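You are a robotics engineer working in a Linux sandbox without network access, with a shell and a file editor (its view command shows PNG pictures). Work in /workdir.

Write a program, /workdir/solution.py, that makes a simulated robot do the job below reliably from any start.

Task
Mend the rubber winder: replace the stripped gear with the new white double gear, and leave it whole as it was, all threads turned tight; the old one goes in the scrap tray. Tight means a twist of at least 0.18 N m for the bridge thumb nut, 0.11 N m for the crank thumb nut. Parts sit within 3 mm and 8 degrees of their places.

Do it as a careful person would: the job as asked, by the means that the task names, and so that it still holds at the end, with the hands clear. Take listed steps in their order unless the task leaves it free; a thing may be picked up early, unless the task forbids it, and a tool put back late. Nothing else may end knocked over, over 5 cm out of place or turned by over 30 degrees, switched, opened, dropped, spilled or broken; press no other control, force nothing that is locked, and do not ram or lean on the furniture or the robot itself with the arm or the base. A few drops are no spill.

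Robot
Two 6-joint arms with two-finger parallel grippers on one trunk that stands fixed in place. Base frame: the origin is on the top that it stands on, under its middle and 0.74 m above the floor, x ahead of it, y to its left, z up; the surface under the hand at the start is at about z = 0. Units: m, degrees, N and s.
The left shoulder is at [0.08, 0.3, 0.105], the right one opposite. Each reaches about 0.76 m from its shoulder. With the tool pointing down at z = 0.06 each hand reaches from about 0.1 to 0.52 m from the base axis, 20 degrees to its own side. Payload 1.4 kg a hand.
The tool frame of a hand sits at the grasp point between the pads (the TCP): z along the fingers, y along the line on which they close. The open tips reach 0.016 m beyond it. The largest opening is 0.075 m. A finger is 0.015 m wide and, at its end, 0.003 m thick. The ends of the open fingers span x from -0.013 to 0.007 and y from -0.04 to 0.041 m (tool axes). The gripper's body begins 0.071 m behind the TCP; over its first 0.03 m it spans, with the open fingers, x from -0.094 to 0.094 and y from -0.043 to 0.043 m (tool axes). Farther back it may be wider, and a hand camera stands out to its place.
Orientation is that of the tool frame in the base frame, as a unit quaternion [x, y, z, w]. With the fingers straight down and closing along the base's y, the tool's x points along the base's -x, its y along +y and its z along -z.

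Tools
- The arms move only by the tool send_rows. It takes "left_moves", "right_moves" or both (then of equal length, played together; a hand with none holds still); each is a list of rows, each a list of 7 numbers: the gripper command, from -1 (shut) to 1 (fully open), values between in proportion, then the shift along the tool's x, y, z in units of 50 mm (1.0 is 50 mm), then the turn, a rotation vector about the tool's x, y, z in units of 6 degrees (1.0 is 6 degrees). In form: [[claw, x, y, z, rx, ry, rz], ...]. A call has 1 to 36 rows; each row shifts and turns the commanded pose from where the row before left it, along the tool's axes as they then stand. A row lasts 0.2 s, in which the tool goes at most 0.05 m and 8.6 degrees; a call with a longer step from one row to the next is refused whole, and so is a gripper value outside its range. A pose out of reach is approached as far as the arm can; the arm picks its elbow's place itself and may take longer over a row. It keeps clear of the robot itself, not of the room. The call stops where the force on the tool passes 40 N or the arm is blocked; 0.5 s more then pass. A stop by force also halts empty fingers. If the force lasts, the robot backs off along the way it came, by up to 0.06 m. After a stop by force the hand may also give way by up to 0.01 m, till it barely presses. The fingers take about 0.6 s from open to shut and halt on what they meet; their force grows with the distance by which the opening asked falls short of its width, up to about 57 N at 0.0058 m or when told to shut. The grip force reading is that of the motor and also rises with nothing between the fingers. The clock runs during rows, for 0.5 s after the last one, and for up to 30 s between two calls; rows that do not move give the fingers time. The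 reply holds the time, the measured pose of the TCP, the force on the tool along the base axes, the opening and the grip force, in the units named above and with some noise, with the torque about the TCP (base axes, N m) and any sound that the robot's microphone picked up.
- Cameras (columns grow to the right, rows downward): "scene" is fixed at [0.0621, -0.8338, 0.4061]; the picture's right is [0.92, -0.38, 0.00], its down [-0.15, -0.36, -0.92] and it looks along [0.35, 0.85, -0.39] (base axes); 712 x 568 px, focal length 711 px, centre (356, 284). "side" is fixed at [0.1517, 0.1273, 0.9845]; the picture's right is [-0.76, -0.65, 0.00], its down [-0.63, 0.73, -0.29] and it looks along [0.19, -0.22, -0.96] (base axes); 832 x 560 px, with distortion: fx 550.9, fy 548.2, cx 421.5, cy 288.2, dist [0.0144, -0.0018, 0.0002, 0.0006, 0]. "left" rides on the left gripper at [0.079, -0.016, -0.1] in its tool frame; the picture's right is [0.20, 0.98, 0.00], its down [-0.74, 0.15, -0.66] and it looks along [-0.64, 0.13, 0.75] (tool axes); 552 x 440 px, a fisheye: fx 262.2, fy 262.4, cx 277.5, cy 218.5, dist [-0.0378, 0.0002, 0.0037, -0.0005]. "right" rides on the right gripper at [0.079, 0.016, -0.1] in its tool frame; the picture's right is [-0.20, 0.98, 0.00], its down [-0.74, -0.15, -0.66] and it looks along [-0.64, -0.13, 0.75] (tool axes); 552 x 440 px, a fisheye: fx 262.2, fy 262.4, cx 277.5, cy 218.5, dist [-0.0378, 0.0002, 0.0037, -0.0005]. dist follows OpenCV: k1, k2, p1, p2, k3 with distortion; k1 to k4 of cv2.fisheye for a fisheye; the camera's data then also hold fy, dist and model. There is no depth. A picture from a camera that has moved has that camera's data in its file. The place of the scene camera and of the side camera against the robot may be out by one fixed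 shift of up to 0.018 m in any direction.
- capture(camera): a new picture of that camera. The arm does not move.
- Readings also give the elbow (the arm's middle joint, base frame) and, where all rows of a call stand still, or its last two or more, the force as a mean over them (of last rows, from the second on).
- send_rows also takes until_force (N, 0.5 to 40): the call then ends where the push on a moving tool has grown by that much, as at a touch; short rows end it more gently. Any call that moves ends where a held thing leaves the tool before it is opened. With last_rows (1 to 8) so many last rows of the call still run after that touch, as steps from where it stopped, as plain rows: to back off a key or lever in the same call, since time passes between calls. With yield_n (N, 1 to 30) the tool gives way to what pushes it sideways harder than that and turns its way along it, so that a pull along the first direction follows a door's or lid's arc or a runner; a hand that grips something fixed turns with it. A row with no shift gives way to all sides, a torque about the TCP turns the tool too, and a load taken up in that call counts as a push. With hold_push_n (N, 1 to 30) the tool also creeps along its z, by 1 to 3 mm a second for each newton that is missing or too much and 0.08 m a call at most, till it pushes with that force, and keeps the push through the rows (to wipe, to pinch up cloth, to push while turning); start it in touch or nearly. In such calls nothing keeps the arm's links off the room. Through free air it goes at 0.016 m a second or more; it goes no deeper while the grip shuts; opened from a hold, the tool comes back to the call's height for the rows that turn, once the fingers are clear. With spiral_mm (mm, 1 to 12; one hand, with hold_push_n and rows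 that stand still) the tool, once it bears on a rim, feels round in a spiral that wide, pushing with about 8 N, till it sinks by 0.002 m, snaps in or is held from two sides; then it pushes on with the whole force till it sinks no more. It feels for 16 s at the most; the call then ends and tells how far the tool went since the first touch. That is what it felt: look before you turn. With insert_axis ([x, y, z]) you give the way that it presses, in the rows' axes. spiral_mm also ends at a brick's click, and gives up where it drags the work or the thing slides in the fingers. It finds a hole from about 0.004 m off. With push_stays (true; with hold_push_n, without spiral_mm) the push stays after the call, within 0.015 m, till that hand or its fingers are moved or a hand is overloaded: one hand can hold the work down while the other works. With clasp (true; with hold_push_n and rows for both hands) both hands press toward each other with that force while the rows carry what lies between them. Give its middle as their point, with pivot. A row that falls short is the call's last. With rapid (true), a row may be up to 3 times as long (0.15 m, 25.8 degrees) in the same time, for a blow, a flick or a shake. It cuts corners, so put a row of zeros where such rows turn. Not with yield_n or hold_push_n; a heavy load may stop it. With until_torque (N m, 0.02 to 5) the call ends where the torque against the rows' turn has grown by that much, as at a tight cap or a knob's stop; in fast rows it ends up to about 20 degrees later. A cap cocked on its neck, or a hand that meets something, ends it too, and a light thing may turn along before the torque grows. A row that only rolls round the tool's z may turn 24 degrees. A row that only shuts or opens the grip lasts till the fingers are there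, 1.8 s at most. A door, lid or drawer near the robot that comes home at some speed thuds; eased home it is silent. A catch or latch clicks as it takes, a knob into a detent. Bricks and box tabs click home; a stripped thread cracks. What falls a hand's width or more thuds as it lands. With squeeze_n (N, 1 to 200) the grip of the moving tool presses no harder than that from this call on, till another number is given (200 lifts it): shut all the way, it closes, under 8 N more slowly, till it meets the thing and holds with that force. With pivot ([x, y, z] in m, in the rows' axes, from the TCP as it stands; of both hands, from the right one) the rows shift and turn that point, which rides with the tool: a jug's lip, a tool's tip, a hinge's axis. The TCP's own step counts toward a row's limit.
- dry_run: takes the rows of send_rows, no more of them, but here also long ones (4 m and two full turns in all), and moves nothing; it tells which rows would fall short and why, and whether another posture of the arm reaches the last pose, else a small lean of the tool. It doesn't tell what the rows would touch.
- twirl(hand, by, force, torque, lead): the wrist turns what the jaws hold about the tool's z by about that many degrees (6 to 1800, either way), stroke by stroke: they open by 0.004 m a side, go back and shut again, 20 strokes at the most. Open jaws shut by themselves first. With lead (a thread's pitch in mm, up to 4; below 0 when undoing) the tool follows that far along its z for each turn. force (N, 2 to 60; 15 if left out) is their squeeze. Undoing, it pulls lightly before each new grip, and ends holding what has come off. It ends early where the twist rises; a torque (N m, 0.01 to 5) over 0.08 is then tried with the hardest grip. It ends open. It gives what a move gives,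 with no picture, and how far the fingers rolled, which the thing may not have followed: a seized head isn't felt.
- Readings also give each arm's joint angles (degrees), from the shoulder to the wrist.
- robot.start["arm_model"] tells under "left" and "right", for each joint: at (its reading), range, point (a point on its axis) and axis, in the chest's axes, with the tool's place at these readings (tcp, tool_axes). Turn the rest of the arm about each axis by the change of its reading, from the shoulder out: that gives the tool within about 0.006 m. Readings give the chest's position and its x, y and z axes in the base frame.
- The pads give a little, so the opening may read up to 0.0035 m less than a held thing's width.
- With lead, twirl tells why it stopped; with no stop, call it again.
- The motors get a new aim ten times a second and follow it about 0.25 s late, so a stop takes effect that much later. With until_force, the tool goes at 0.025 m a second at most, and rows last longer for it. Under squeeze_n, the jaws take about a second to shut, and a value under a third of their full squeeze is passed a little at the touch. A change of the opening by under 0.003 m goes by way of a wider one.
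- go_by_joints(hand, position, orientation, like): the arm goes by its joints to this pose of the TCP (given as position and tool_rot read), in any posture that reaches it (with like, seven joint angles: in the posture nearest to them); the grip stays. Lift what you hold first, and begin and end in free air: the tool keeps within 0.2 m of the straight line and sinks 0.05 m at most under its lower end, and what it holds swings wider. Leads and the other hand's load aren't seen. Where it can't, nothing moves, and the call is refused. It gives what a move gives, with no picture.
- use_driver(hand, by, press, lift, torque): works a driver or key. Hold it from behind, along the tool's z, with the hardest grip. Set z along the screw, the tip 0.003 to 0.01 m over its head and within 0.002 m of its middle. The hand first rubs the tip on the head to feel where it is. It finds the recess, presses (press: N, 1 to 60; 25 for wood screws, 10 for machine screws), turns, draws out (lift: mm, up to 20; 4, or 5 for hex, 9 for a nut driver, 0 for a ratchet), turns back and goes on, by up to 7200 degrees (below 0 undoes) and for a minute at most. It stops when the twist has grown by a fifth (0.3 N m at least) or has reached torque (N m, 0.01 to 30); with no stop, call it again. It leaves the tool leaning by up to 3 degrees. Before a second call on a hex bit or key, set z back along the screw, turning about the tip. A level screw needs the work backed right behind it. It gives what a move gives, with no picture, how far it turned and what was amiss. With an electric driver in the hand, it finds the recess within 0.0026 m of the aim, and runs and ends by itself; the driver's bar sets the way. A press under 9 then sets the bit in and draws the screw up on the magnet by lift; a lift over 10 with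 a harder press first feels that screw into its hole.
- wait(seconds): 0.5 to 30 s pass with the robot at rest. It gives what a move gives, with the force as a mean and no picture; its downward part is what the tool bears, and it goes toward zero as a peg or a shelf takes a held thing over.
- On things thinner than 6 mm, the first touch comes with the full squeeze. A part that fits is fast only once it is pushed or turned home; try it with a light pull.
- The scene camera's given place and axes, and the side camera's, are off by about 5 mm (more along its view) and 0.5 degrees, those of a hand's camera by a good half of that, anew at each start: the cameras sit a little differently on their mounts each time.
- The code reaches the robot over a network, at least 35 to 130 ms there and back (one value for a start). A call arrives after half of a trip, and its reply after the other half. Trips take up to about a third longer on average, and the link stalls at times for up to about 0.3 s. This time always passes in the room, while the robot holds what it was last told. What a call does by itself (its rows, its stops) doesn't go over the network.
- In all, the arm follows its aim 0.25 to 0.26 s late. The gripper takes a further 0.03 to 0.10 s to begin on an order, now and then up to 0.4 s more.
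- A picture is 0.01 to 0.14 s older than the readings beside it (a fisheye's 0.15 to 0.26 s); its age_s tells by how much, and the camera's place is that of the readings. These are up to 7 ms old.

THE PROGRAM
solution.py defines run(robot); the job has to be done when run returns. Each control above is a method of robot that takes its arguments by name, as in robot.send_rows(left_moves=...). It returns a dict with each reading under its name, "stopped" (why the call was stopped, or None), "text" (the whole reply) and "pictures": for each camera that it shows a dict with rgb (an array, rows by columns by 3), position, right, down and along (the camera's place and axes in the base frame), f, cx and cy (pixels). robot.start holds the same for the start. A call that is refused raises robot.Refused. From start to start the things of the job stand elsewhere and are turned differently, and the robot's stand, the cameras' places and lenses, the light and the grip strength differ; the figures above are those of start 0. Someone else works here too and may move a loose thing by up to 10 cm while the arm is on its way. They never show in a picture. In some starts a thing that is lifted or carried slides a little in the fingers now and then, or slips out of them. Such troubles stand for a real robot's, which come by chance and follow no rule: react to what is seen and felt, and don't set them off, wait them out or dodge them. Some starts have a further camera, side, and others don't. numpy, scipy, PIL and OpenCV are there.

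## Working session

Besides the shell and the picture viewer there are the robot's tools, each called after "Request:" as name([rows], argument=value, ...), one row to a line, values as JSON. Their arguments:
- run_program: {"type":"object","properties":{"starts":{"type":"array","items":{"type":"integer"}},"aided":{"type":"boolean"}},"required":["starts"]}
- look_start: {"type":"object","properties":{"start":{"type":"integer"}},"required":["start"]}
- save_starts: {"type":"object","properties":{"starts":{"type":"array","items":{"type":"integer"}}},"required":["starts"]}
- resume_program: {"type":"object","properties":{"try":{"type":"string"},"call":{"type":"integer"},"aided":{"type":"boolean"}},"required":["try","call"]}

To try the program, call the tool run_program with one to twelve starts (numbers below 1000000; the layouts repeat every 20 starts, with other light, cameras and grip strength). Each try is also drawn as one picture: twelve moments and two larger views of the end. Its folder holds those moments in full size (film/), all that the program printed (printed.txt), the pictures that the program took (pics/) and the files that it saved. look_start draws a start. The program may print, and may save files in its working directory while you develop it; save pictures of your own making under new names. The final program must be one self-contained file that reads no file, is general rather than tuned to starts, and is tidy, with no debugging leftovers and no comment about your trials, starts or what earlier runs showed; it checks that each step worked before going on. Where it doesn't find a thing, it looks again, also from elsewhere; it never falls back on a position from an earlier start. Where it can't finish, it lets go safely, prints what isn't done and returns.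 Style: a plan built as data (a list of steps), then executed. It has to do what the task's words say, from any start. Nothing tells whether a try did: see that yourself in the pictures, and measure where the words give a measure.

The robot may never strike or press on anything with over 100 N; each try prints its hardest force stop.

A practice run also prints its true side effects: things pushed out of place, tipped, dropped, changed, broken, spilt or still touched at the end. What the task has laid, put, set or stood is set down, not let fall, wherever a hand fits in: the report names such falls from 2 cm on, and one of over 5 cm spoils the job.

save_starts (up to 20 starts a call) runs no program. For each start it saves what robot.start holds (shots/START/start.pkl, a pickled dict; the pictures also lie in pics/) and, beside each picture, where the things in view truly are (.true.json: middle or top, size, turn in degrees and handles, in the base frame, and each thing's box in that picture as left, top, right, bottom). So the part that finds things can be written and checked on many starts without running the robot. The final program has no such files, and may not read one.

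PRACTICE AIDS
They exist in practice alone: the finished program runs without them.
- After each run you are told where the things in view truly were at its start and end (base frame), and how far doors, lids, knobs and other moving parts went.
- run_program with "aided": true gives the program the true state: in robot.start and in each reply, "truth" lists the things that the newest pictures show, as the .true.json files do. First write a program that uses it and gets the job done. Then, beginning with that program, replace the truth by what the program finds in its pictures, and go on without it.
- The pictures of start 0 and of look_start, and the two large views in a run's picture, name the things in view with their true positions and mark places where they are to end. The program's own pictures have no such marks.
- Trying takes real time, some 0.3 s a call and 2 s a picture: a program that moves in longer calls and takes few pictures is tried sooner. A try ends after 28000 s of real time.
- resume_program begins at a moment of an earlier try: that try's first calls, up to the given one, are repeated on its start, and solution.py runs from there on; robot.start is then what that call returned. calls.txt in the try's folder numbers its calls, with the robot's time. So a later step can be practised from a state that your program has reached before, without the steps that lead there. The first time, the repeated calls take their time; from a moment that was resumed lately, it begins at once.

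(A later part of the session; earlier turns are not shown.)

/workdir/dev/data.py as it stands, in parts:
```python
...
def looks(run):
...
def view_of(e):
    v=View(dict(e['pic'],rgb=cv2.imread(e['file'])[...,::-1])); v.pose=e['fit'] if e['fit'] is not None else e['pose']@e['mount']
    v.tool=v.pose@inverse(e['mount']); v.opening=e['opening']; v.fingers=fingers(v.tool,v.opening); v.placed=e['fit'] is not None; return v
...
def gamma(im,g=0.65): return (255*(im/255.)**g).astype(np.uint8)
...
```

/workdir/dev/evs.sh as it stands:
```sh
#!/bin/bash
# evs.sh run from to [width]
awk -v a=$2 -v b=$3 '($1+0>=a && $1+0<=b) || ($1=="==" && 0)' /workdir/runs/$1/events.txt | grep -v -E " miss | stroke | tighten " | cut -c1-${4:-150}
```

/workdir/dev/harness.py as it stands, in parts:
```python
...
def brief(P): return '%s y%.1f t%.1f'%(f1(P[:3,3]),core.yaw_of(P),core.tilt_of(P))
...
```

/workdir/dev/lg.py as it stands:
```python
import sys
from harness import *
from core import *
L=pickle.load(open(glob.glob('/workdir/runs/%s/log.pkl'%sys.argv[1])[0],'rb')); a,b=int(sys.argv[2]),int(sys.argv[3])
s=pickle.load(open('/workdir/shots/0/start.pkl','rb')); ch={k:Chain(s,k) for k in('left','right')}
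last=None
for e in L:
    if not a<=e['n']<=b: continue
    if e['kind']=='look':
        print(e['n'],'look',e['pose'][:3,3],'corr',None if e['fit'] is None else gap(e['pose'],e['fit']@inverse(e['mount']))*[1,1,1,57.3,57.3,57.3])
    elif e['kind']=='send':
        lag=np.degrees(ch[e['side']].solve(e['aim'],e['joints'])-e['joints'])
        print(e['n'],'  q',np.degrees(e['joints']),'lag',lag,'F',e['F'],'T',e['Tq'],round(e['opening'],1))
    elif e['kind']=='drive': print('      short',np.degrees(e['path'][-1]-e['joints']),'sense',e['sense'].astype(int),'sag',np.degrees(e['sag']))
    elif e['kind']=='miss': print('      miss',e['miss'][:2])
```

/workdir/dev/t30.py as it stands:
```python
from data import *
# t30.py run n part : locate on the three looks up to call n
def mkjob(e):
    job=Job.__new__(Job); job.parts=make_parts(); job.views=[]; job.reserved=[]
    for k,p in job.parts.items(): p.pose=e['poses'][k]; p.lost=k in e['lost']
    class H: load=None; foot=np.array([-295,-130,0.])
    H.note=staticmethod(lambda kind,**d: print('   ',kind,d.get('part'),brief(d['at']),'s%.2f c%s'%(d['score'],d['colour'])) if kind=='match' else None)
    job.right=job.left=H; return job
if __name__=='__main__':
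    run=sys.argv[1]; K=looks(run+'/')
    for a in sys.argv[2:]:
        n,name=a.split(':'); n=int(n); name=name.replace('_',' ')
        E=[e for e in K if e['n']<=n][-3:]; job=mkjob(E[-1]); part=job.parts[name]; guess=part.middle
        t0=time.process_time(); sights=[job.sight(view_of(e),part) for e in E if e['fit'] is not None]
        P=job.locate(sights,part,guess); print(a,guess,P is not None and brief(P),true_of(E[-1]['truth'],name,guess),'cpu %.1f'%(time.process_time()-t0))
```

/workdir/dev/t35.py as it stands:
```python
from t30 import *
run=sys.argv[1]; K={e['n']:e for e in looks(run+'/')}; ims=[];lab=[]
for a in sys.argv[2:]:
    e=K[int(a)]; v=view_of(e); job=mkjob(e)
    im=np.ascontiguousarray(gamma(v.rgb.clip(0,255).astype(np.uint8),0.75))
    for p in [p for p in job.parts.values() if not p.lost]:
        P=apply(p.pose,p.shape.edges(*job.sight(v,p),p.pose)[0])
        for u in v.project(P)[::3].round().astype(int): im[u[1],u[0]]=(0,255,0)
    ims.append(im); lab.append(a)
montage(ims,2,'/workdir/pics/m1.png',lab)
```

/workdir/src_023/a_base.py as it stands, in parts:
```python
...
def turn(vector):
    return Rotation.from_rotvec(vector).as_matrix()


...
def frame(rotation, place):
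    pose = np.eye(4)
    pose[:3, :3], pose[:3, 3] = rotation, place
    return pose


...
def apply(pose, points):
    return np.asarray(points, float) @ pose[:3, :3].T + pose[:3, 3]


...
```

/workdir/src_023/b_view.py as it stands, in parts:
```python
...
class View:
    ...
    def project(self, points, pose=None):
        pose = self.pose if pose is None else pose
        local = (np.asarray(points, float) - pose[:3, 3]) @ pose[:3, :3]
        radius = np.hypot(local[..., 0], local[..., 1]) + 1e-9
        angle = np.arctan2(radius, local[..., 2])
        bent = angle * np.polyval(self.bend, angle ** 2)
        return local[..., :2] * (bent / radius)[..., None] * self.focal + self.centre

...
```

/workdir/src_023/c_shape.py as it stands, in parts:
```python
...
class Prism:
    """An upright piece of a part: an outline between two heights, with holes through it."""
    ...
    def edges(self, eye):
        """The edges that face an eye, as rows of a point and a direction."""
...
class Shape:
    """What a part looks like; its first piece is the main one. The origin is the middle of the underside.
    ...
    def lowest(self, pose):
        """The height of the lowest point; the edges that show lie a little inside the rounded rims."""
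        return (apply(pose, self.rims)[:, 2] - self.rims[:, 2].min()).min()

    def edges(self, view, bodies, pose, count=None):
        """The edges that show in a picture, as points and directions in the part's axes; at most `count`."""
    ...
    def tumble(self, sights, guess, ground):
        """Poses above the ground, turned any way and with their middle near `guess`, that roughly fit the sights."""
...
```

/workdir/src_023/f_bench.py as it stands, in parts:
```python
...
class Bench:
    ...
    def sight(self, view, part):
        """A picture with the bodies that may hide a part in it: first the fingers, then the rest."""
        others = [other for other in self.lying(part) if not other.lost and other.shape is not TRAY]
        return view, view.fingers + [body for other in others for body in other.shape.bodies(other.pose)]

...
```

```bash
cd /workdir/dev; cat > t43.py <<'E'
from t30 import *
V=[]
for r in (24,29,30,35,39,23,26,27,28):
    K=[e for e in looks('023_start%d/'%r) if e['side']=='left' and e['fit'] is not None and np.linalg.norm(e['fit'][:2,3]-[-90,320])<110 and e['load'] is None]
    for e in K[1:4]: V.append(view_of(e))
P=at(-30,330,9)
for name,S in dict(old=TRAY,
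   a=Shape(BRASS, Prism(box(50, 65, 0, 6), 1.5, 24.5, box(47, 62, 0, 3))),
   b=Shape(BRASS, Prism(box(50, 65, 0, 8), 1.5, 24.5, box(47, 62, 0, 5))),
   c=Shape(BRASS, Prism(box(50, 65, 0, 8), 0.5, 24.5, box(47, 62, 0, 5))),
   d=Shape(BRASS, Prism(box(50, 65, 0, 8), 0.5, 24.5)),
   e=Shape(BRASS, Prism(box(49.8, 64.8, 0, 7), 0.5, 24.6, box(47, 62, 0, 4)))).items():
    R=[S.fit([(v,v.fingers)],P,P,[3,3,0,0,0,3],[3,3,0,0,0,0]) for v in V]
    sc=np.array([r[1][0] for r in R]); xy=np.array([r[0][:2,3] for r in R])
    print(name,'min %.2f med %.2f'%(sc.min(),np.median(sc)),xy.mean(0),xy.std(0))
E
python t43.py
```

```text
old min 0.30 med 0.45 [-29.25 330.63] [1.17 1.51]
a min 0.58 med 0.93 [-29.94 330.09] [0.11 0.15]
b min 0.62 med 0.97 [-29.93 330.1 ] [0.11 0.14]
c min 0.63 med 0.97 [-29.93 330.09] [0.11 0.14]
d min 0.39 med 1.00 [-30.01 330.12] [0.73 0.2 ]
e min 0.62 med 0.97 [-29.94 330.11] [0.14 0.16]
```

```bash
cd /workdir; awk '/== put_on spacer/{f=1} f' runs/023_start33/events.txt | grep -v -E " miss | stroke | tighten " | cut -c1-190 | grep -v "^ " | head -n 90
```

```text
== put_on spacer: call 343 t 848 cpu 135
343 match crank nut [79.0 -131.5 9.0] y-18.9 t0.0 s0.92 c1.0 T[79 -132 9.0] y118 t0
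343 match old gear [-100.9 117.2 9.0] y-19.6 t0.0 s0.72 c0.99 T[-101 118 9.0] y-20 t0
345 match bridge [0.9 -250.4 23.0] y-112.2 t0.0 s0.97 c1.0 T[1 -250 23.5] y-112 t0
349 match bridge [1.0 -250.4 23.0] y-112.1 t0.0 s0.97 c1.0 T[1 -250 23.5] y-112 t0
352 match bridge [1.1 -250.4 23.0] y-112.1 t0.3 s0.96 cNone T[1 -250 23.5] y-112 t0
354 grasp bridge [-0.3 -249.8 41.2] y-112.1 t0.9 s0.95/0.95 slid [0.0 0.0 -0.0 -0.0 0.0 0.0] op34.6 T[-1 -249 41.5] y-112 t1
355 TEST DROP bridge
356 TROUBLE the bridge has slipped out
357 match crank nut [79.0 -131.8 9.0] y-18.9 t0.0 s0.86 c1.0 T[79 -132 9.0] y118 t0
357 match left nut [50.7 -264.7 9.0] y-57.1 t0.0 s0.18 c0.0 T[51 -269 9.0] y96 t0
357 match left nut [50.8 -264.7 9.0] y-57.1 t0.0 s0.23 c0.0 T[51 -269 9.0] y96 t0
357 MISSING left nut
361 INSPECT left nut [  50.   -268.     15.95] of [((0.44), (-144.0), (-480.0), (16.0)), ((0.42), (-192.0), (-480.0), (16.0)), ((0.38), (50.0), (-268.0), (16.0)), (np.float32(0.03), (-23.0),
367 match left nut [50.4 -268.8 9.0] y143.5 t0.0 s0.95 c1.0 T[51 -269 9.0] y96 t0
371 INSPECT bridge [   8.   -184.     11.47] of [((0.07), (8.0), (-184.0), (11.0))]
377 match bridge [-1.9 -187.2 9.0] y-84.5 t0.0 s0.86 c1.0 T[-2 -187 9.5] y-84 t0
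379 match bridge [-1.9 -187.2 9.0] y-84.5 t0.0 s0.98 c1.0 T[-2 -187 9.5] y-84 t0
382 match bridge [-1.9 -187.1 9.0] y-84.5 t0.2 s0.95 cNone T[-2 -187 9.5] y-84 t0
384 grasp bridge [-4.9 -186.5 27.7] y-84.5 t0.8 s0.97/0.97 slid [0.0 0.0 0.0 -0.0 0.0 0.0] op34.4 T[-5 -186 27.5] y-84 t1
386 grasp bridge [-3.0 -0.2 142.0] y0.1 t6.4 s0.87/0.87 slid [-0.0 0.0 0.0 0.1 0.0 0.1] op34.4 T[-3 0 141.5] y0 t6
388 grasp bridge [-2.7 -1.6 141.7] y-0.0 t6.4 s0.86/0.86 slid [-0.0 -0.0 0.0 0.0 0.0 0.0] op34.4 T[-3 -2 141.5] y0 t6
390 grasp bridge [-2.5 -2.3 141.7] y-0.0 t6.4 s0.85/0.85 slid [-0.0 -0.0 0.0 0.0 0.0 0.0] op34.4 T[-3 -2 141.5] y0 t6
392 grasp bridge [-0.4 -1.7 110.5] y-0.1 t1.2 s0.84/0.84 slid [0.0 -0.1 0.0 -0.1 0.0 0.0] op34.4 T[0 -2 110.5] y0 t1
392 probe bridge [-0.4 -0.7 12.5 -1.1 -0.6 -0.0] F [-3.3, 0.4, 7.1]
393 probe bridge [0.1 -1.2 12.1 -1.7 -0.3 -0.2] F [-2.4, 0.4, 7.6]
394 probe bridge [0.2 -1.0 11.9 -2.1 0.1 -0.3] F [-2.7, -0.3, 8.5]
395 probe bridge [0.5 -1.3 12.0 -2.8 0.6 -0.5] F [-2.8, 0.5, 6.1]
396 probe bridge [0.6 -0.3 11.9 -3.0 1.3 -0.0] F [0.7, 0.3, 5.8]
397 probe bridge [0.7 -0.7 11.6 -3.7 1.6 -0.1] F [1.0, 1.4, 5.4]
399 grasp bridge [0.6 -1.4 108.6] y0.3 t5.3 s0.89/0.89 slid [0.0 0.0 0.0 -0.4 -0.0 0.1] op34.4 T[1 -1 108.5] y0 t5
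399 match frame [-0.1 -0.7 0.0] y-0.0 t0.0 s0.38 c0.99 T[0 0 9.5] y0 t0
399 TROUBLE the bridge does not go onto its pin
401 grasp bridge [1.5 -0.3 138.5] y0.3 t4.9 s0.85/0.85 slid [0.0 0.0 0.0 -0.1 0.0 -0.0] op34.4 T[2 0 138.5] y0 t5
403 grasp bridge [-2.4 -4.4 139.3] y-0.3 t6.0 s0.88/0.88 slid [-0.0 0.0 -0.0 -0.0 -0.0 -0.0] op34.4 T[-3 -5 139.5] y0 t6
409 grasp bridge [-3.1 -0.7 138.0] y0.0 t6.3 s0.90/0.90 slid [0.0 0.0 -0.0 -0.0 -0.0 0.0] op34.4 T[-3 -1 137.5] y0 t6
412 grasp bridge [-2.2 -0.7 137.8] y0.0 t6.4 s0.89/0.89 slid [-0.0 0.0 -0.0 -0.0 -0.0 0.0] op34.4 T[-2 -1 137.5] y0 t6
418 grasp bridge [-1.9 -2.0 135.7] y-0.1 t6.4 s0.87/0.87 slid [0.0 0.0 -0.0 -0.0 -0.0 0.0] op34.4 T[-2 -2 135.5] y0 t6
420 grasp bridge [-0.7 -2.4 111.2] y-0.4 t1.4 s0.84/0.84 slid [0.0 -0.0 -0.0 -0.0 0.0 0.0] op34.4 T[-1 -3 111.5] y0 t1
420 probe bridge [-0.7 -1.4 13.2 1.0 -1.1 -0.4] F [-3.1, -0.3, 7.3]
421 probe bridge [-0.5 -1.4 13.0 0.6 -0.6 -0.0] F [-2.7, 0.2, 7.6]
422 probe bridge [-0.3 -1.5 12.8 0.3 -0.3 -0.2] F [-2.4, 0.3, 7.0]
423 probe bridge [-0.2 -1.6 12.7 0.1 0.2 -0.2] F [-4.2, -0.7, 7.2]
424 probe bridge [-0.1 -1.6 12.6 -0.3 0.6 -0.2] F [-2.7, 0.3, 6.0]
425 probe bridge [-0.0 -1.6 13.2 -0.6 0.9 -0.2] F [0.6, 1.7, 5.0]
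427 grasp bridge [0.1 -3.3 110.4] y-0.0 t2.1 s0.85/0.85 slid [-0.0 -0.1 0.0 -0.3 -0.0 0.1] op34.4 T[0 -3 110.5] y0 t2
427 match frame [0.1 -1.7 0.0] y-0.1 t0.0 s0.33 c0.97 T[0 0 9.5] y0 t0
427 TROUBLE the bridge does not go onto its pin
429 grasp bridge [-1.5 -4.0 140.5] y-0.1 t2.3 s0.86/0.86 slid [0.0 -0.0 0.0 -0.2 -0.0 -0.0] op34.4 T[-1 -4 140.5] y0 t2
431 grasp bridge [-4.7 -8.2 139.1] y0.3 t5.9 s0.86/0.86 slid [0.0 0.0 0.0 -0.0 -0.0 -0.0] op34.4 T[-5 -8 138.5] y0 t6
435 grasp bridge [-2.1 -1.8 138.6] y0.0 t6.9 s0.88/0.88 slid [0.0 0.1 -0.0 -0.0 -0.0 0.0] op34.4 T[-3 -2 138.5] y0 t7
437 grasp bridge [-0.6 -1.1 110.8] y-0.1 t1.3 s0.85/0.85 slid [-0.0 -0.0 -0.0 -0.2 0.0 0.0] op34.4 T[0 -1 110.5] y0 t1
437 probe bridge [-0.6 -0.1 12.8 0.2 -1.3 -0.1] F [-3.3, -0.4, 6.8]
438 probe bridge [-0.1 -0.3 11.7 -0.4 -0.7 -0.3] F [-2.6, 0.0, 5.7]
439 probe bridge [0.1 -0.4 11.4 -0.8 -0.1 -0.4] F [-3.8, 0.3, 5.4]
440 probe bridge [0.6 0.1 3.5 -1.5 1.6 0.0] F [0.3, 0.3, -0.3]
441 probe bridge [0.3 -0.1 5.9 0.3 -0.4 0.1] F [2.1, 1.5, 0.5]
442 probe bridge [0.1 0.6 4.8 0.4 -0.0 0.3] F [-1.9, -1.6, 2.8]
443 grasp bridge [0.4 -0.9 84.8] y0.2 t0.2 s0.60/0.78 slid [-0.0 -0.3 0.4 -1.6 -0.0 -0.0] op34.4 T[1 -1 85.5] y0 t1
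446 match bridge [0.3 -1.0 84.6] y0.0 t0.6 s0.75 c1.0 T[1 -1 84.5] y0 t0
== put_on bridge: call 446 t 1148 cpu 226
449 match right nut [-47.6 -228.6 9.0] y9.8 t0.0 s0.99 c1.0 T[-47 -229 9.0] y151 t0
451 match right nut [-47.6 -228.6 9.0] y9.8 t0.0 s0.98 c1.0 T[-47 -229 9.0] y151 t0
454 match right nut [-47.5 -228.4 9.0] y9.8 t0.2 s0.94 cNone T[-47 -228 9.0] y151 t0
456 grasp right nut [-46.4 -228.9 29.5] y9.8 t0.2 s0.94/0.94 slid [0.0 -0.1 0.0 0.0 0.1 0.0] op24.6 T[-46 -229 30.0] y151 t0
458 grasp right nut [-0.1 -79.6 117.2] y41.0 t2.2 s0.86/0.86 slid [-0.0 0.0 -0.0 0.0 0.1 0.0] op24.6 T[0 -80 117.0] y-178 t2
460 grasp right nut [-1.0 -77.9 117.1] y41.0 t1.9 s0.88/0.88 slid [-0.0 -0.0 -0.0 0.0 0.1 0.0] op24.6 T[-1 -78 117.0] y-178 t2
464 grasp right nut [-0.2 -76.6 117.1] y41.0 t2.2 s0.85/0.85 slid [-0.0 -0.0 -0.0 0.0 0.1 -0.0] op24.6 T[0 -77 117.0] y-178 t2
466 grasp right nut [0.0 -77.9 117.1] y41.0 t2.1 s0.87/0.87 slid [-0.0 0.0 -0.0 0.0 0.1 0.0] op24.6 T[0 -78 117.0] y-178 t2
468 grasp right nut [0.3 -78.1 99.0] y41.0 t1.7 s0.93/0.93 slid [-0.0 -0.0 0.0 0.0 0.0 0.0] op24.6 T[1 -78 99.0] y-178 t1
468 probe right nut [0.3 -0.1 1.0 -0.2 1.6 -0.3] F [-1.7, 0.8, -0.2]
469 probe right nut [0.6 0.6 3.8 -0.2 -0.1 0.1] F [2.9, 1.9, 1.6]
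470 grasp right nut [0.2 -78.1 94.9] y41.2 t0.2 s0.92/0.92 slid [-0.0 -0.0 0.0 0.0 0.1 0.0] op24.6 T[1 -78 95.0] y-179 t0
473 match right nut [0.0 -78.0 95.1] y41.2 t0.1 s0.90 c1.0 T[1 -78 95.0] y-179 t0
== put_on right nut: call 473 t 1195 cpu 235
475 match right nut [0.4 -77.9 94.5] y41.2 t0.1 s0.92 c1.0 T[1 -78 95.0] y-179 t0
477 match right nut [0.4 -78.0 94.5] y41.2 t0.1 s0.91 c1.0 T[1 -78 95.0] y-179 t0
527 match right nut [-0.0 -78.0 89.2] y0.0 t0.1 s0.83 c1.0 T[1 -78 89.0] y159 t0
== screw right nut: call 527 t 1329 cpu 242
527 match crank nut [78.9 -132.0 9.0] y-18.9 t0.0 s0.94 c1.0 T[79 -132 9.0] y118 t0
529 match left nut [50.4 -268.7 9.0] y143.5 t0.0 s0.95 c1.0 T[51 -269 9.0] y96 t0
531 match left nut [50.4 -268.7 9.0] y143.5 t0.0 s0.98 c1.0 T[51 -269 9.0] y96 t0
534 match left nut [50.9 -268.1 9.0] y143.5 t0.0 s0.94 cNone T[51 -268 9.0] y95 t0
536 grasp left nut [52.8 -268.8 26.8] y143.5 t0.2 s0.89/0.89 slid [0.0 -0.0 -0.0 -0.0 -0.0 0.0] op24.8 T[53 -269 27.0] y95 t0
538 grasp left nut [2.8 76.8 113.6] y-160.6 t1.6 s0.80/0.80 slid [-0.0 0.0 -0.0 -0.0 0.0 0.0] op24.8 T[3 77 114.0] y151 t2
544 grasp left nut [-1.1 77.1 116.2] y-160.5 t1.2 s0.73/0.73 slid [0.0 0.0 -0.0 -0.0 0.1 0.0] op24.8 T[-1 77 116.0] y151 t1
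549 grasp left nut [0.6 75.7 110.4] y-160.5 t1.3 s0.82/0.82 slid [-0.0 -0.0 -0.0 -0.0 0.0 -0.0] op24.8 T[0 76 111.0] y151 t2
553 grasp left nut [-0.3 76.7 111.5] y-160.5 t1.0 s0.77/0.77 slid [-0.0 -0.0 -0.0 -0.0 0.0 -0.0] op24.8 T[-1 76 112.0] y151 t1
555 grasp left nut [0.1 75.7 111.6] y-160.5 t1.1 s0.76/0.76 slid [-0.0 -0.0 -0.0 -0.0 0.0 -0.0] op24.8 T[0 76 112.0] y151 t2
557 grasp left nut [0.2 75.8 97.4] y-160.5 t1.6 s0.80/0.80 slid [-0.1 -0.0 0.0 -0.0 -0.0 -0.0] op24.8 T[0 76 98.0] y151 t2
```

```bash
cd /workdir; sed -i 's/^TRAY = .*/TRAY = Shape(BRASS, Prism(box(50, 65, 0, 8), 1.5, 24.5, box(47, 62, 0, 5)))/' src/c_shape.py; awk '/== screw left nut/{f=1} f' runs/023_start33/events.txt | grep -v -E " miss | stroke | tighten " | cut -c1-190 | grep -v "^ " | head -n 40; for r in 21 24 29 30 35 39 23 26 27 28; do echo -n "$r: "; grep -E "probe bridge" runs/023_start$r/events.txt | awk '{printf "%s,%s,%s ",$4,$5,$6}'; echo; done
```

```text
== screw left nut: call 598 t 1505 cpu 255
598 match crank [-29.2 169.4 9.0] y-0.5 t0.0 s0.65 c1.0 T[-29 169 9.5] y-1 t0
598 match old gear [-101.0 117.7 9.0] y-19.7 t0.0 s0.78 c1.0 T[-101 118 9.0] y-20 t0
601 match drive gear [0.1 -29.9 53.0] y-2.4 t0.1 s0.66 c0.96 T[0 -30 53.0] y-3 t0
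603 match crank [-29.3 169.2 9.0] y-0.6 t0.0 s0.66 c1.0 T[-29 169 9.5] y-1 t0
606 match crank [-29.3 169.2 9.0] y-0.6 t0.0 s0.67 c1.0 T[-29 169 9.5] y-1 t0
609 match crank [-29.4 169.5 9.0] y-0.5 t0.2 s0.70 cNone T[-29 170 9.5] y-1 t0
611 grasp crank [-29.1 170.0 27.3] y-0.3 t0.6 s0.74/0.74 slid [0.0 0.0 0.0 0.0 0.0 0.1] op18.3 T[-29 170 27.5] y-1 t1
612 TEST DROP crank
613 TROUBLE the crank has slipped out
614 match old gear [-101.0 117.5 9.0] y-19.6 t0.0 s0.74 c0.97 T[-101 119 9.0] y-21 t0
616 big correction [-4.2 -1.4 2.8 1.1 -0.8 -0.1]
616 match drive gear [0.1 -30.1 53.0] y-2.4 t0.1 s0.65 c0.91 T[0 -30 53.0] y-3 t0
618 NO GRID [-6.1 17.3 248.4] y-20.9 t160.6
621 NO GRID [-5.5 16.6 248.9] y75.4 t160.5
621 INSPECT crank [-120.   40.   21.] of [((0.22), (-146.0), (-474.0), (21.0)), ((0.19), (-120.0), (40.0), (21.0)), ((0.14), (-172.0), (458.0), (21.0)), ((0.04), (66.0), (448.0), (21.0))]
627 match crank [-102.2 25.9 32.6] y-6.0 t85.6 s0.42 c1.0 T[-129 24 -7.5] y-6 t89
627 INSPECT crank [-146. -474.   21.] of [((0.22), (-146.0), (-474.0), (21.0)), ((0.14), (-172.0), (458.0), (21.0)), ((0.04), (66.0), (448.0), (21.0)), ((0.04), (-146.0), (160.0), (21.0))]
633 match crank [-187.6 -495.4 56.7] y88.9 t161.6 s0.50 c1.0 T[-129 24 -7.5] y-6 t89
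635 match crank [-186.3 -494.2 56.7] y89.6 t161.6 s0.32 c0.96 T[-129 24 -7.5] y-6 t89
635 TROUBLE the crank is not where it was
638 big correction [-0.8 -0.9 4.3 -0.8 -1.1 -0.2]
638 match drive gear [0.2 -30.0 53.0] y-2.6 t0.1 s0.70 c0.96 T[0 -30 53.0] y-3 t0
640 NO GRID [-207.7 -499.2 140.5] y-126.2 t177.9
CRASH Traceback (most recent call last):
ValueError: cannot reshape array of size 0 into shape (0,2)

== crash: call 640 t 1651 cpu 294
21: [-0.7,-0.3,2.4 [0.6,-0.7,4.2 
24: [-0.7,-0.7,11.4 [0.3,0.2,1.0 [0.0,-0.2,4.6 
29: [-0.5,-0.3,-1.4 [0.5,0.4,4.2 
30: [-0.2,0.0,1.0 [0.3,-0.1,3.9 
35: [-0.4,-0.8,12.9 [-0.2,-0.4,12.4 [-0.2,-0.4,12.2 [0.2,-0.8,12.0 [0.6,0.0,7.1 [0.7,-0.0,-0.6 [0.7,0.6,6.0 [0.1,0.8,4.3 
39: [-0.3,0.3,1.6 [0.3,0.5,4.0 
23: [-0.4,0.3,-1.4 [0.1,-0.2,4.3 
26: [-0.7,-1.1,13.0 [-0.1,-1.4,12.6 [0.2,-1.7,12.3 [0.2,-1.6,12.1 [0.2,-1.8,12.4 [0.1,-1.4,12.4 [-0.6,-0.1,1.1 [0.0,0.5,4.1 
27: [-0.0,-0.1,-1.2 [0.3,0.1,4.8 
28: [-0.9,-0.3,12.9 [-0.3,-0.6,12.1 [-0.2,-0.7,11.6 [0.1,-0.7,12.2 [0.5,-0.5,3.3 [0.5,-0.3,7.3 [0.4,0.1,4.1 
```

```bash
cd /workdir/dev; python t30.py 023_start33 627:crank; python t35.py 023_start33 618 623 625 627
```

```text
    match crank [-102.2 25.9 32.6] y-6.0 t85.6 s0.42 c1.0
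627:crank [-120.   40.   21.] False T[226 -146 -7.5] y-6 t89 cpu 10.3
```

View /workdir/pics/m1.png

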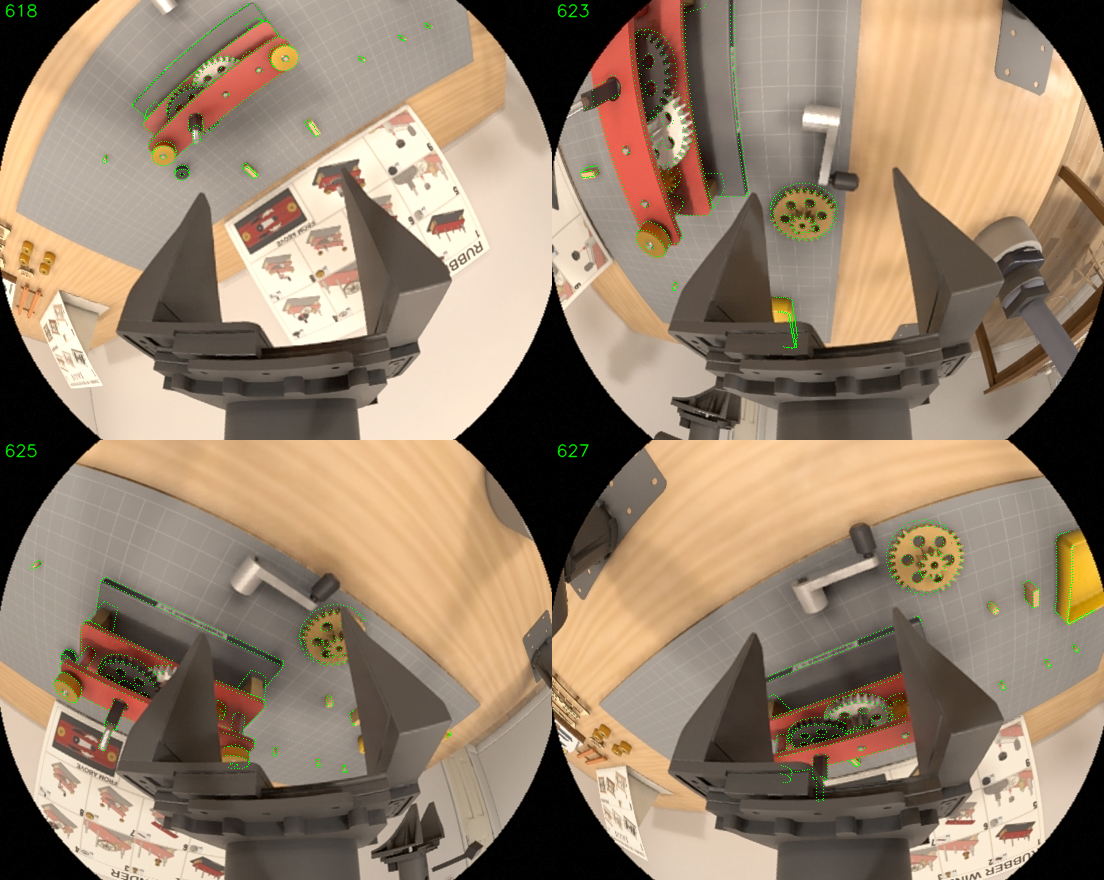

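```bash
cd /workdir/dev; cat > t44.py <<'E'
from t30 import *
K=looks('023_start33/'); E=[e for e in K if e['n']<=627][-3:]; job=mkjob(E[-1]); part=job.parts['crank']; guess=part.middle
sights=[job.sight(view_of(e),part) for e in E]; S=part.shape
print([t for t in E[-1]['truth'] if t['name']=='crank'])
for P in S.tumble(sights,guess,MAT_Z):
    Q,sh=S.fit(sights,P,P@at(*S.middle),[2,2,2,6,6,6]); print(brief(P),'->',brief(Q),sh, 'low %.1f'%S.lowest(Q))
P=at(-101,21,19,-6)@frame(turn([0,-np.pi/2,0]),[0,0,0])
Q,sh=S.fit(sights,P,P@at(*S.middle),[2,2,2,6,6,6],[3,3,3,0,0,0]); print(brief(Q),sh,S.lowest(Q))
Q,sh=S.fit(sights,Q,Q@at(*S.middle),[2,2,2,6,6,6],[1.6,1.6,1.6,3,3,3]); print(brief(Q),sh,S.lowest(Q))
ims=[]
for v,b in sights:
    im=np.ascontiguousarray(gamma(v.rgb.clip(0,255).astype(np.uint8),0.75)); c=v.project(apply(Q,S.middle)).round().astype(int)
    big=cv2.resize(im,None,fx=3,fy=3,interpolation=cv2.INTER_CUBIC)
    for u in ((v.project(apply(Q,S.edges(v,b,Q)[0]))+0.5)*3).round().astype(int): big[u[1],u[0]]=(255,0,0)
    ims.append(big[max(0,c[1]*3-180):,max(0,c[0]*3-180):][:360,:360])
cv2.imwrite('/workdir/pics/m1.png',np.hstack(ims)[...,::-1])
E
python t44.py
```

```text
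[{'name': 'crank', 'centre': [0.229, -0.121, 0.018], 'size': [0.07, 0.02, 0.051], 'yaw': -96.0, 'tilt': 89, 'foot_top_z': [0.006, 0.03]}]
[-103.3 23.2 29.2] y-8.5 t85.7 -> [-102.7 24.5 28.9] y-6.6 t85.5 [0.59 0.3  0.37] low 8.2
[-142.7 41.3 18.1] y-4.3 t66.5 -> [-143.9 41.3 22.1] y-5.7 t67.4 [0.24 0.3  0.33] low 10.6
[-103.0 22.5 36.8] y-6.1 t105.7 -> [-103.6 22.1 34.7] y-5.9 t109.7 [0.2  0.44 0.5 ] low 7.2
[-142.9 41.2 22.4] y-5.4 t65.7 -> [-144.2 42.3 23.5] y-7.1 t68.1 [0.25 0.45 0.34] low 12.5
[-142.3 43.0 23.4] y-3.8 t66.5 -> [-143.1 44.2 23.6] y-4.8 t67.2 [0.3  0.25 0.21] low 9.3
[-102.1 24.3 32.3] y-5.7 t83.3 -> [-102.2 25.7 32.5] y-5.9 t85.1 [0.6  0.39 0.38] low 8.4
[-108.8 28.1 47.6] y-12.6 t111.2 -> [-108.6 27.6 48.4] y-11.3 t110.7 [0.28 0.38 0.58] low 9.5
[-143.0 43.7 24.1] y-5.4 t66.9 -> [-143.4 44.7 23.8] y-5.9 t67.8 [0.27 0.19 0.19] low 8.4
[-103.6 21.9 19.1] y-7.6 t88.5 [0.62 0.53 0.44] 9.048099718561698Traceback (most recent call last):
  File "/workdir/dev/t44.py", line 9, in <module>
    Q,sh=S.fit(sights,Q,Q@at(*S.middle),[2,2,2,6,6,6],[1.6,1.6,1.6,3,3,3]); print(brief(Q),sh,S.lowest(Q))
         ~~~~~^^^^^^^^^^^^^^^^^^^^^^^^^^^^^^^^^^^^^^^^^^^^^^^^^^^^^^^^^^^^
  File "core_used.py", line 510, in fit
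  File "core_used.py", line 213, in edge_strength
  File "core_used.py", line 213, in <genexpr>
  File "core_used.py", line 192, in sample
cv2.error: OpenCV(4.12.0) /io/opencv/modules/imgproc/src/imgwarp.cpp:1713: error: (-215:Assertion failed) dst.cols < SHRT_MAX && dst.rows < SHRT_MAX && src.cols < SHRT_MAX && src.rows < SHRT_MAX in function 'remap'
```

View /workdir/pics/m1.png

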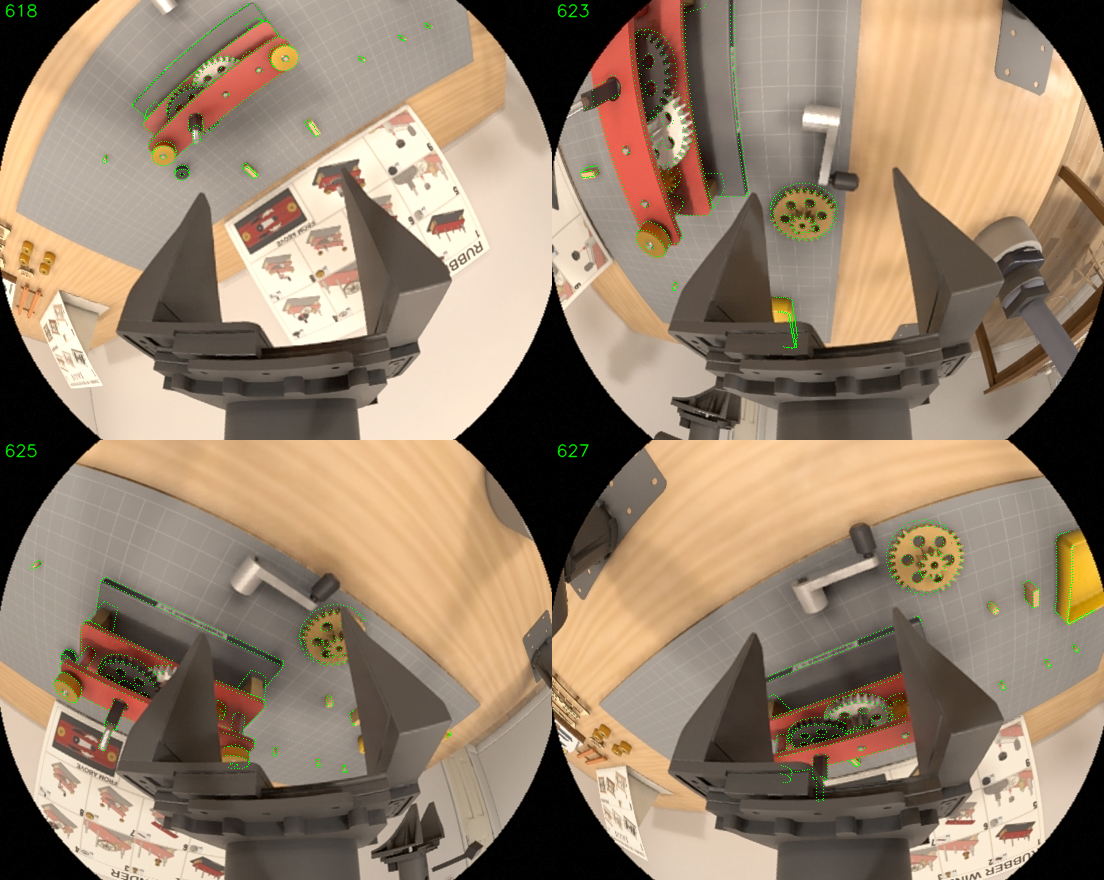

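```bash
cd /workdir/dev; awk '/== park old gear/{f=1} f' ../runs/023_start32/events.txt | grep -v -E " miss " | cut -c1-170 | head -n 14; n=$(grep "match new gear" ../runs/023_start32/events.txt | tail -n 1 | cut -d' ' -f1); python t35.py 023_start32 $((n-4)) $((n-2)) $n; for r in 26 27 28 23; do echo "--- $r"; grep -E "TROUBLE|DROP|SAYS|STAND|MISSING|==" ../runs/023_start$r/events.txt | grep -B1 -A1 -E "TROUBLE|DROP|SAYS|STAND|MISSING" | grep -v "^--" | cut -c1-130; done
```

```text
== park old gear: call 275 t 717 cpu 107
275 match crank [-30.5 169.7 9.0] y0.5 t0.0 s0.73 c1.0 T[-31 170 9.5] y0 t0
275 match spacer [-121.5 7.1 9.0] y-30.5 t0.0 s0.72 c1.0 T[-121 7 9.0] y-29 t0
275 match old gear [-100.8 121.5 9.0] y-19.5 t0.0 s0.77 c0.99 T[-101 122 9.0] y-19 t0
277 match new gear [-117.9 -194.0 9.0] y99.7 t0.0 s0.83 c0.86 T[-118 -194 9.0] y100 t0
280 match new gear [-117.9 -194.1 9.0] y99.6 t0.0 s0.85 c0.87 T[-118 -194 9.0] y100 t0
283 match new gear [-117.9 -194.4 9.0] y99.1 t0.4 s0.75 cNone T[-118 -194 9.0] y99 t2
285 grasp new gear [-116.1 -194.9 29.6] y99.1 t0.5 s0.78/0.78 slid [0.0 -0.0 0.0 0.1 0.0 -0.0] op21.4 T[-116 -195 30.0] y99 t1
286 TEST DROP new gear
287 TROUBLE the new gear has slipped out
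288 match crank [-30.5 169.7 9.0] y0.5 t0.0 s0.73 c1.0 T[-31 170 9.5] y0 t0
288 match spacer [-121.5 7.1 9.0] y-30.5 t0.0 s0.72 c1.0 T[-121 7 9.0] y-29 t0
288 match old gear [-100.8 121.5 9.0] y-19.5 t0.0 s0.77 c0.99 T[-101 122 9.0] y-19 t0
292 INSPECT new gear [ 0.   10.02 71.2 ] of [(0.4, (0.0), (10.0), (71.0)), ((0.05), (48.0), (-2.0), (19.0))]
--- 26
== park crank nut: call 68 t 200 cpu 38
78 TEST DROP crank
79 TROUBLE the crank has slipped out
== park_on_peg crank: call 117 t 321 cpu 72
== put_on spacer: call 359 t 886 cpu 157
389 TROUBLE the bridge does not go onto its pin
== put_on bridge: call 407 t 1002 cpu 198
== put_on crank nut: call 587 t 1418 cpu 241
617 SAYS stopped in row 13 (right hand): the held thing left the tool; the commanded pose is now the measured one | []
618 TROUBLE the right arm halted: stopped in row 13 (right hand): the held thing left the tool; the commanded pose is now the meas
625 SAYS stopped in row 10 (right hand): the held thing left the tool; the commanded pose is now the measured one | []
626 TROUBLE the right arm halted: stopped in row 10 (right hand): the held thing left the tool; the commanded pose is now the meas
== screw crank nut: call 639 t 1572 cpu 249
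--- 27
== unscrew left nut: call 141 t 396 cpu 58
144 TEST DROP left nut
145 TROUBLE the left nut has slipped out
== make_trestle left nut: call 171 t 472 cpu 80
== park spacer: call 266 t 711 cpu 111
274 TEST DROP drive gear
275 TROUBLE the drive gear has slipped out
== park drive gear: call 304 t 831 cpu 155
== put_on new gear: call 348 t 922 cpu 175
365 SAYS stopped in row 12 (right hand): the force on the tool passed its limit at 40 N (the readings are from after the stop); th
366 TROUBLE the right arm halted: stopped in row 12 (right hand): the force on the tool passed its limit at 40 N (the readings are
== put_on drive gear: call 385 t 1006 cpu 198
== screw crank nut: call 666 t 1677 cpu 271
731 TROUBLE the tray is not to be found
== timeout scrap old gear: call 782 t 2108 cpu 391
--- 28
== make_trestle right nut: call 200 t 540 cpu 73
212 TEST DROP bridge
213 TROUBLE the bridge has slipped out
232 TROUBLE the jaws missed the bridge
233 MISSING crank nut
== park_on_trestles bridge: call 273 t 777 cpu 149
277 TROUBLE the jaws missed the spacer
== park spacer: call 327 t 986 cpu 218
== put_on new gear: call 381 t 1096 cpu 246
381 MISSING crank nut
394 TROUBLE the drive gear is not where it was
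== put_on drive gear: call 442 t 1273 cpu 299
== put_on left nut: call 603 t 1601 cpu 340
635 SAYS stopped in row 15 (right hand): the held thing left the tool; the commanded pose is now the measured one | []
636 TROUBLE the right arm halted: stopped in row 15 (right hand): the held thing left the tool; the commanded pose is now the meas
== screw left nut: call 662 t 1763 cpu 350
== put_on crank: call 698 t 1838 cpu 360
705 STAND UP lean 34 rel 50 left 16
== put_on crank nut: call 734 t 1901 cpu 372
--- 23
== unscrew crank nut: call 58 t 184 cpu 35
61 TEST DROP crank nut
62 TROUBLE the crank nut has slipped out
== park crank nut: call 86 t 258 cpu 57
== park_on_trestles bridge: call 243 t 646 cpu 101
251 TEST DROP spacer
252 TROUBLE the spacer has slipped out
== park spacer: call 280 t 751 cpu 130
== put_on new gear: call 331 t 861 cpu 161
334 TROUBLE the drive gear is not where it was
== put_on drive gear: call 371 t 979 cpu 201
```

View /workdir/pics/m1.png

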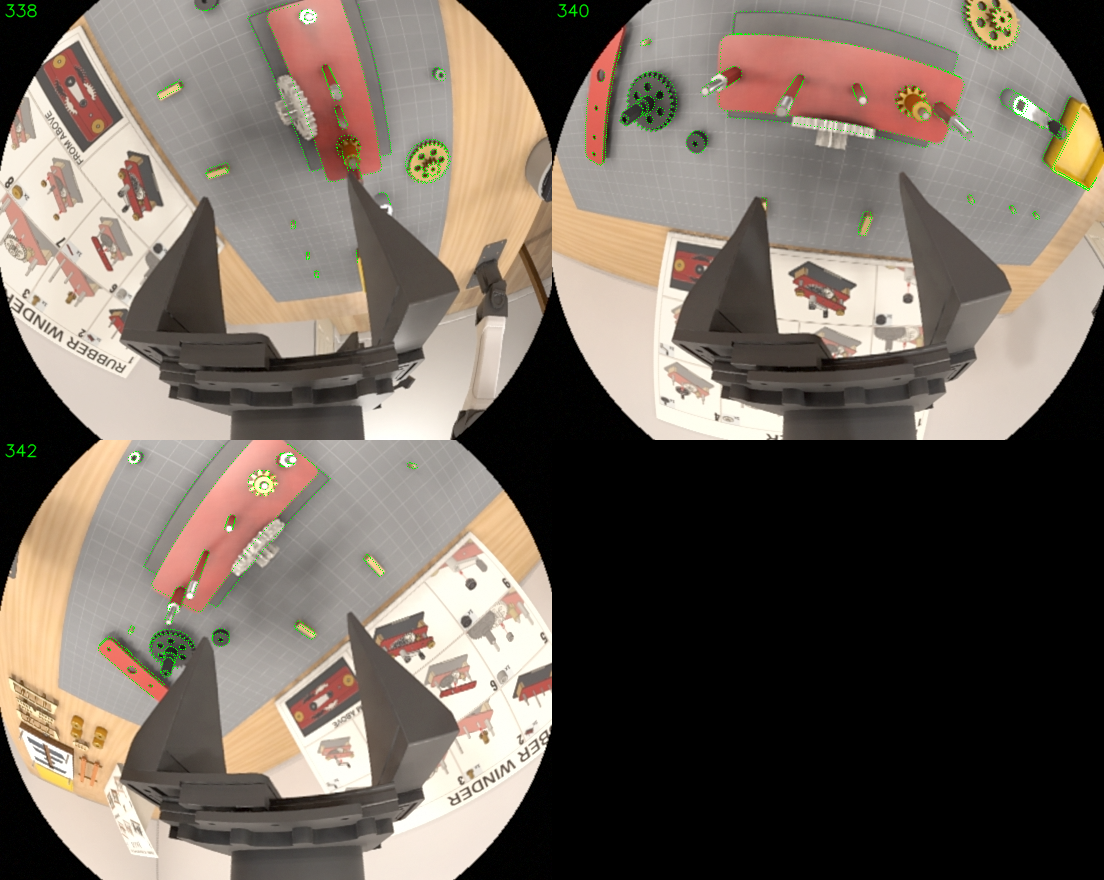

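```bash
cd /workdir; dev/evs.sh 023_start27 348 385 170; python dev/lg.py 023_start27 360 367 | cut -c1-200
```

```text
348 match new gear [-0.7 10.2 53.5] y-178.7 t0.1 s0.74 c0.74 T[-1 11 53.0] y-179 t0
348 match crank nut [75.5 -138.9 9.0] y-21.1 t0.0 s0.89 c1.0 T[76 -139 9.0] y115 t0
348 match old gear [-98.2 118.1 9.0] y-18.9 t0.0 s0.46 c1.0 T[-98 119 9.0] y-19 t0
350 match drive gear [59.2 -220.9 9.0] y145.6 t0.0 s0.57 c1.0 T[59 -221 9.0] y-34 t0
353 match drive gear [59.1 -220.4 9.0] y146.0 t0.5 s0.57 cNone T[59 -220 9.0] y-34 t2
355 grasp drive gear [58.5 -220.3 26.9] y145.9 t0.3 s0.55/0.55 slid [0.0 -0.0 0.0 0.0 -0.1 -0.0] op15.9 T[58 -220 27.0] y-34 t2
357 grasp drive gear [-0.9 -31.2 140.1] y-179.8 t2.2 s0.50/0.50 slid [0.0 0.0 0.0 0.0 -0.1 -0.1] op15.8 T[-2 -31 141.0] y0 t4
359 grasp drive gear [-1.7 -29.6 139.8] y-179.8 t2.1 s0.48/0.48 slid [0.0 0.0 0.0 0.0 -0.1 -0.1] op15.8 T[-2 -30 140.0] y0 t3
361 grasp drive gear [-1.4 -30.3 139.8] y-179.9 t2.2 s0.49/0.49 slid [0.0 0.0 0.0 0.0 -0.1 -0.1] op15.8 T[-2 -30 140.0] y0 t3
363 grasp drive gear [-0.8 -30.1 124.6] y-180.0 t1.0 s0.53/0.53 slid [0.0 0.0 0.0 0.0 -0.0 -0.1] op15.8 T[0 -30 125.0] y0 t0
363 probe drive gear [-0.1 -0.2 -0.4 -0.5 0.9 -0.1] F [-2.9, -0.9, -1.4]
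364 probe drive gear [0.5 0.9 56.7 2.0 -5.5 0.3] F [-8.2, -2.8, 37.0]
365 SAYS stopped in row 12 (right hand): the force on the tool passed its limit at 40 N (the readings are from after the stop); the commanded pose is now the measured one
366 TROUBLE the right arm halted: stopped in row 12 (right hand): the force on the tool passed its limit at 40 N (the readings are from after the stop); the commanded pos
368 grasp drive gear [-1.8 -30.1 138.4] y174.4 t5.1 s0.27/0.51 slid [2.7 0.9 -0.3 1.7 -4.8 -0.6] op15.9 T[0 -29 139.0] y-6 t0
370 grasp drive gear [-0.9 -29.3 139.5] y-179.8 t1.9 s0.52/0.52 slid [0.0 0.0 0.0 0.0 0.0 -0.1] op15.8 T[-2 -29 140.0] y0 t2
375 grasp drive gear [-2.1 -29.9 138.0] y-179.9 t1.5 s0.55/0.55 slid [0.0 -0.0 -0.0 0.0 0.0 -0.0] op15.8 T[-3 -30 139.0] y0 t2
377 grasp drive gear [-1.1 -29.4 138.0] y-179.9 t1.7 s0.56/0.56 slid [0.0 -0.0 -0.0 0.0 0.0 -0.0] op15.8 T[-2 -29 139.0] y0 t2
379 grasp drive gear [0.1 -29.3 124.4] y-179.9 t1.2 s0.25/0.55 slid [-0.1 0.0 -2.8 0.4 -0.9 -0.5] op15.9 T[0 -29 122.0] y-1 t1
379 probe drive gear [0.6 0.6 -3.4 -0.6 -0.1 -0.5] F [-1.3, -0.8, -0.7]
380 probe drive gear [0.9 -0.6 6.3 0.1 -0.5 -0.0] F [-0.2, -0.9, 4.0]
381 probe drive gear [-0.2 0.6 2.0 0.0 0.5 -0.4] F [-2.7, 0.2, 1.7]
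382 grasp drive gear [-0.4 -29.7 52.5] y179.2 t0.5 s0.64/0.64 slid [0.0 0.0 0.0 0.1 -0.0 -0.2] op15.9 T[0 -30 53.0] y-1 t1
385 match drive gear [-0.6 -29.8 52.7] y179.2 t0.1 s0.60 c1.0 T[0 -30 53.0] y-1 t0
385 match crank nut [75.4 -139.3 9.0] y-21.1 t0.0 s0.87 c1.0 T[76 -139 9.0] y115 t0
385 match spacer [-2.1 -170.9 9.0] y-77.6 t0.0 s0.68 c1.0 T[-2 -171 9.0] y-77 t0
385 match old gear [-98.3 118.6 9.0] y-18.9 t0.0 s0.64 c1.0 T[-98 119 9.0] y-19 t0
360   q [20.33  0.88 91.04 68.87 91.59 -2.04] lag [ 0.43  0.01  0.03 -0.25  0.92  0.35] F [-1.7, -0.7, -0.9] T [0.03, -0.01, -0.06] 15.8
      short [-0.01  0.1  -0.21  0.19 -0.09 -0.08] sense [0 0 0 0 1 0] sag [ 0.38 -0.12  0.26 -0.43  0.38  0.36]
      miss [-0.03  0.17]
361 look [ -5.5  -31.53 174.49] corr [-0.02 -0.01  0.49 -0.02  0.08  0.08]
      miss [-0.05  0.15]
362   q [20.28  3.85 91.27 68.92 91.4  -2.04] lag [ 0.49  0.93  0.   -0.49  0.56  0.43] F [-2.9, -0.9, -1.4] T [0.02, 0.02, 0.02] 15.8
      short [ 0.05  0.06 -0.23 -0.05  0.19  0.  ] sense [0 1 0 0 0 0] sag [ 0.38 -0.12  0.26 -0.43  0.35  0.36]
363 look [ -3.45 -30.5  159.59] corr [ 0.46 -0.18  0.32 -0.13 -0.03  0.02]
364   q [ 20.35  -3.66 103.66  57.17  91.17  -2.37] lag [ 0.32  7.34  6.47 -7.15 -0.17  0.  ] F [-8.2, -2.8, 37.0] T [-0.08, 0.44, 0.01] 15.8
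      short [-0.13  6.47  5.55 -6.17  0.06  0.18] sense [ 0  1  1 -1 -1 -1] sag [ 0.38 -0.12  0.26 -0.43  0.35  0.36]
365   q [ 20.42   7.49 101.79  58.98  92.73   3.49] lag [ 0.37  1.35  2.09 -3.76 -1.47 -5.79] F [-0.4, 0.2, 3.5] T [0.0, 0.09, 0.02] 15.9
367   q [20.42  8.81 82.58 77.09 92.67  3.38] lag [ 0.38  0.65 -0.88  0.51  0.3   0.48] F [-2.8, -1.7, -2.7] T [0.01, -0.05, 0.01] 15.9
      short [-0.06 -0.23 -0.41  0.4  -0.06  0.06] sense [ 0  1 -1  1  0  0] sag [ 0.38 -0.12  0.26 -0.43  0.35  0.36]
```

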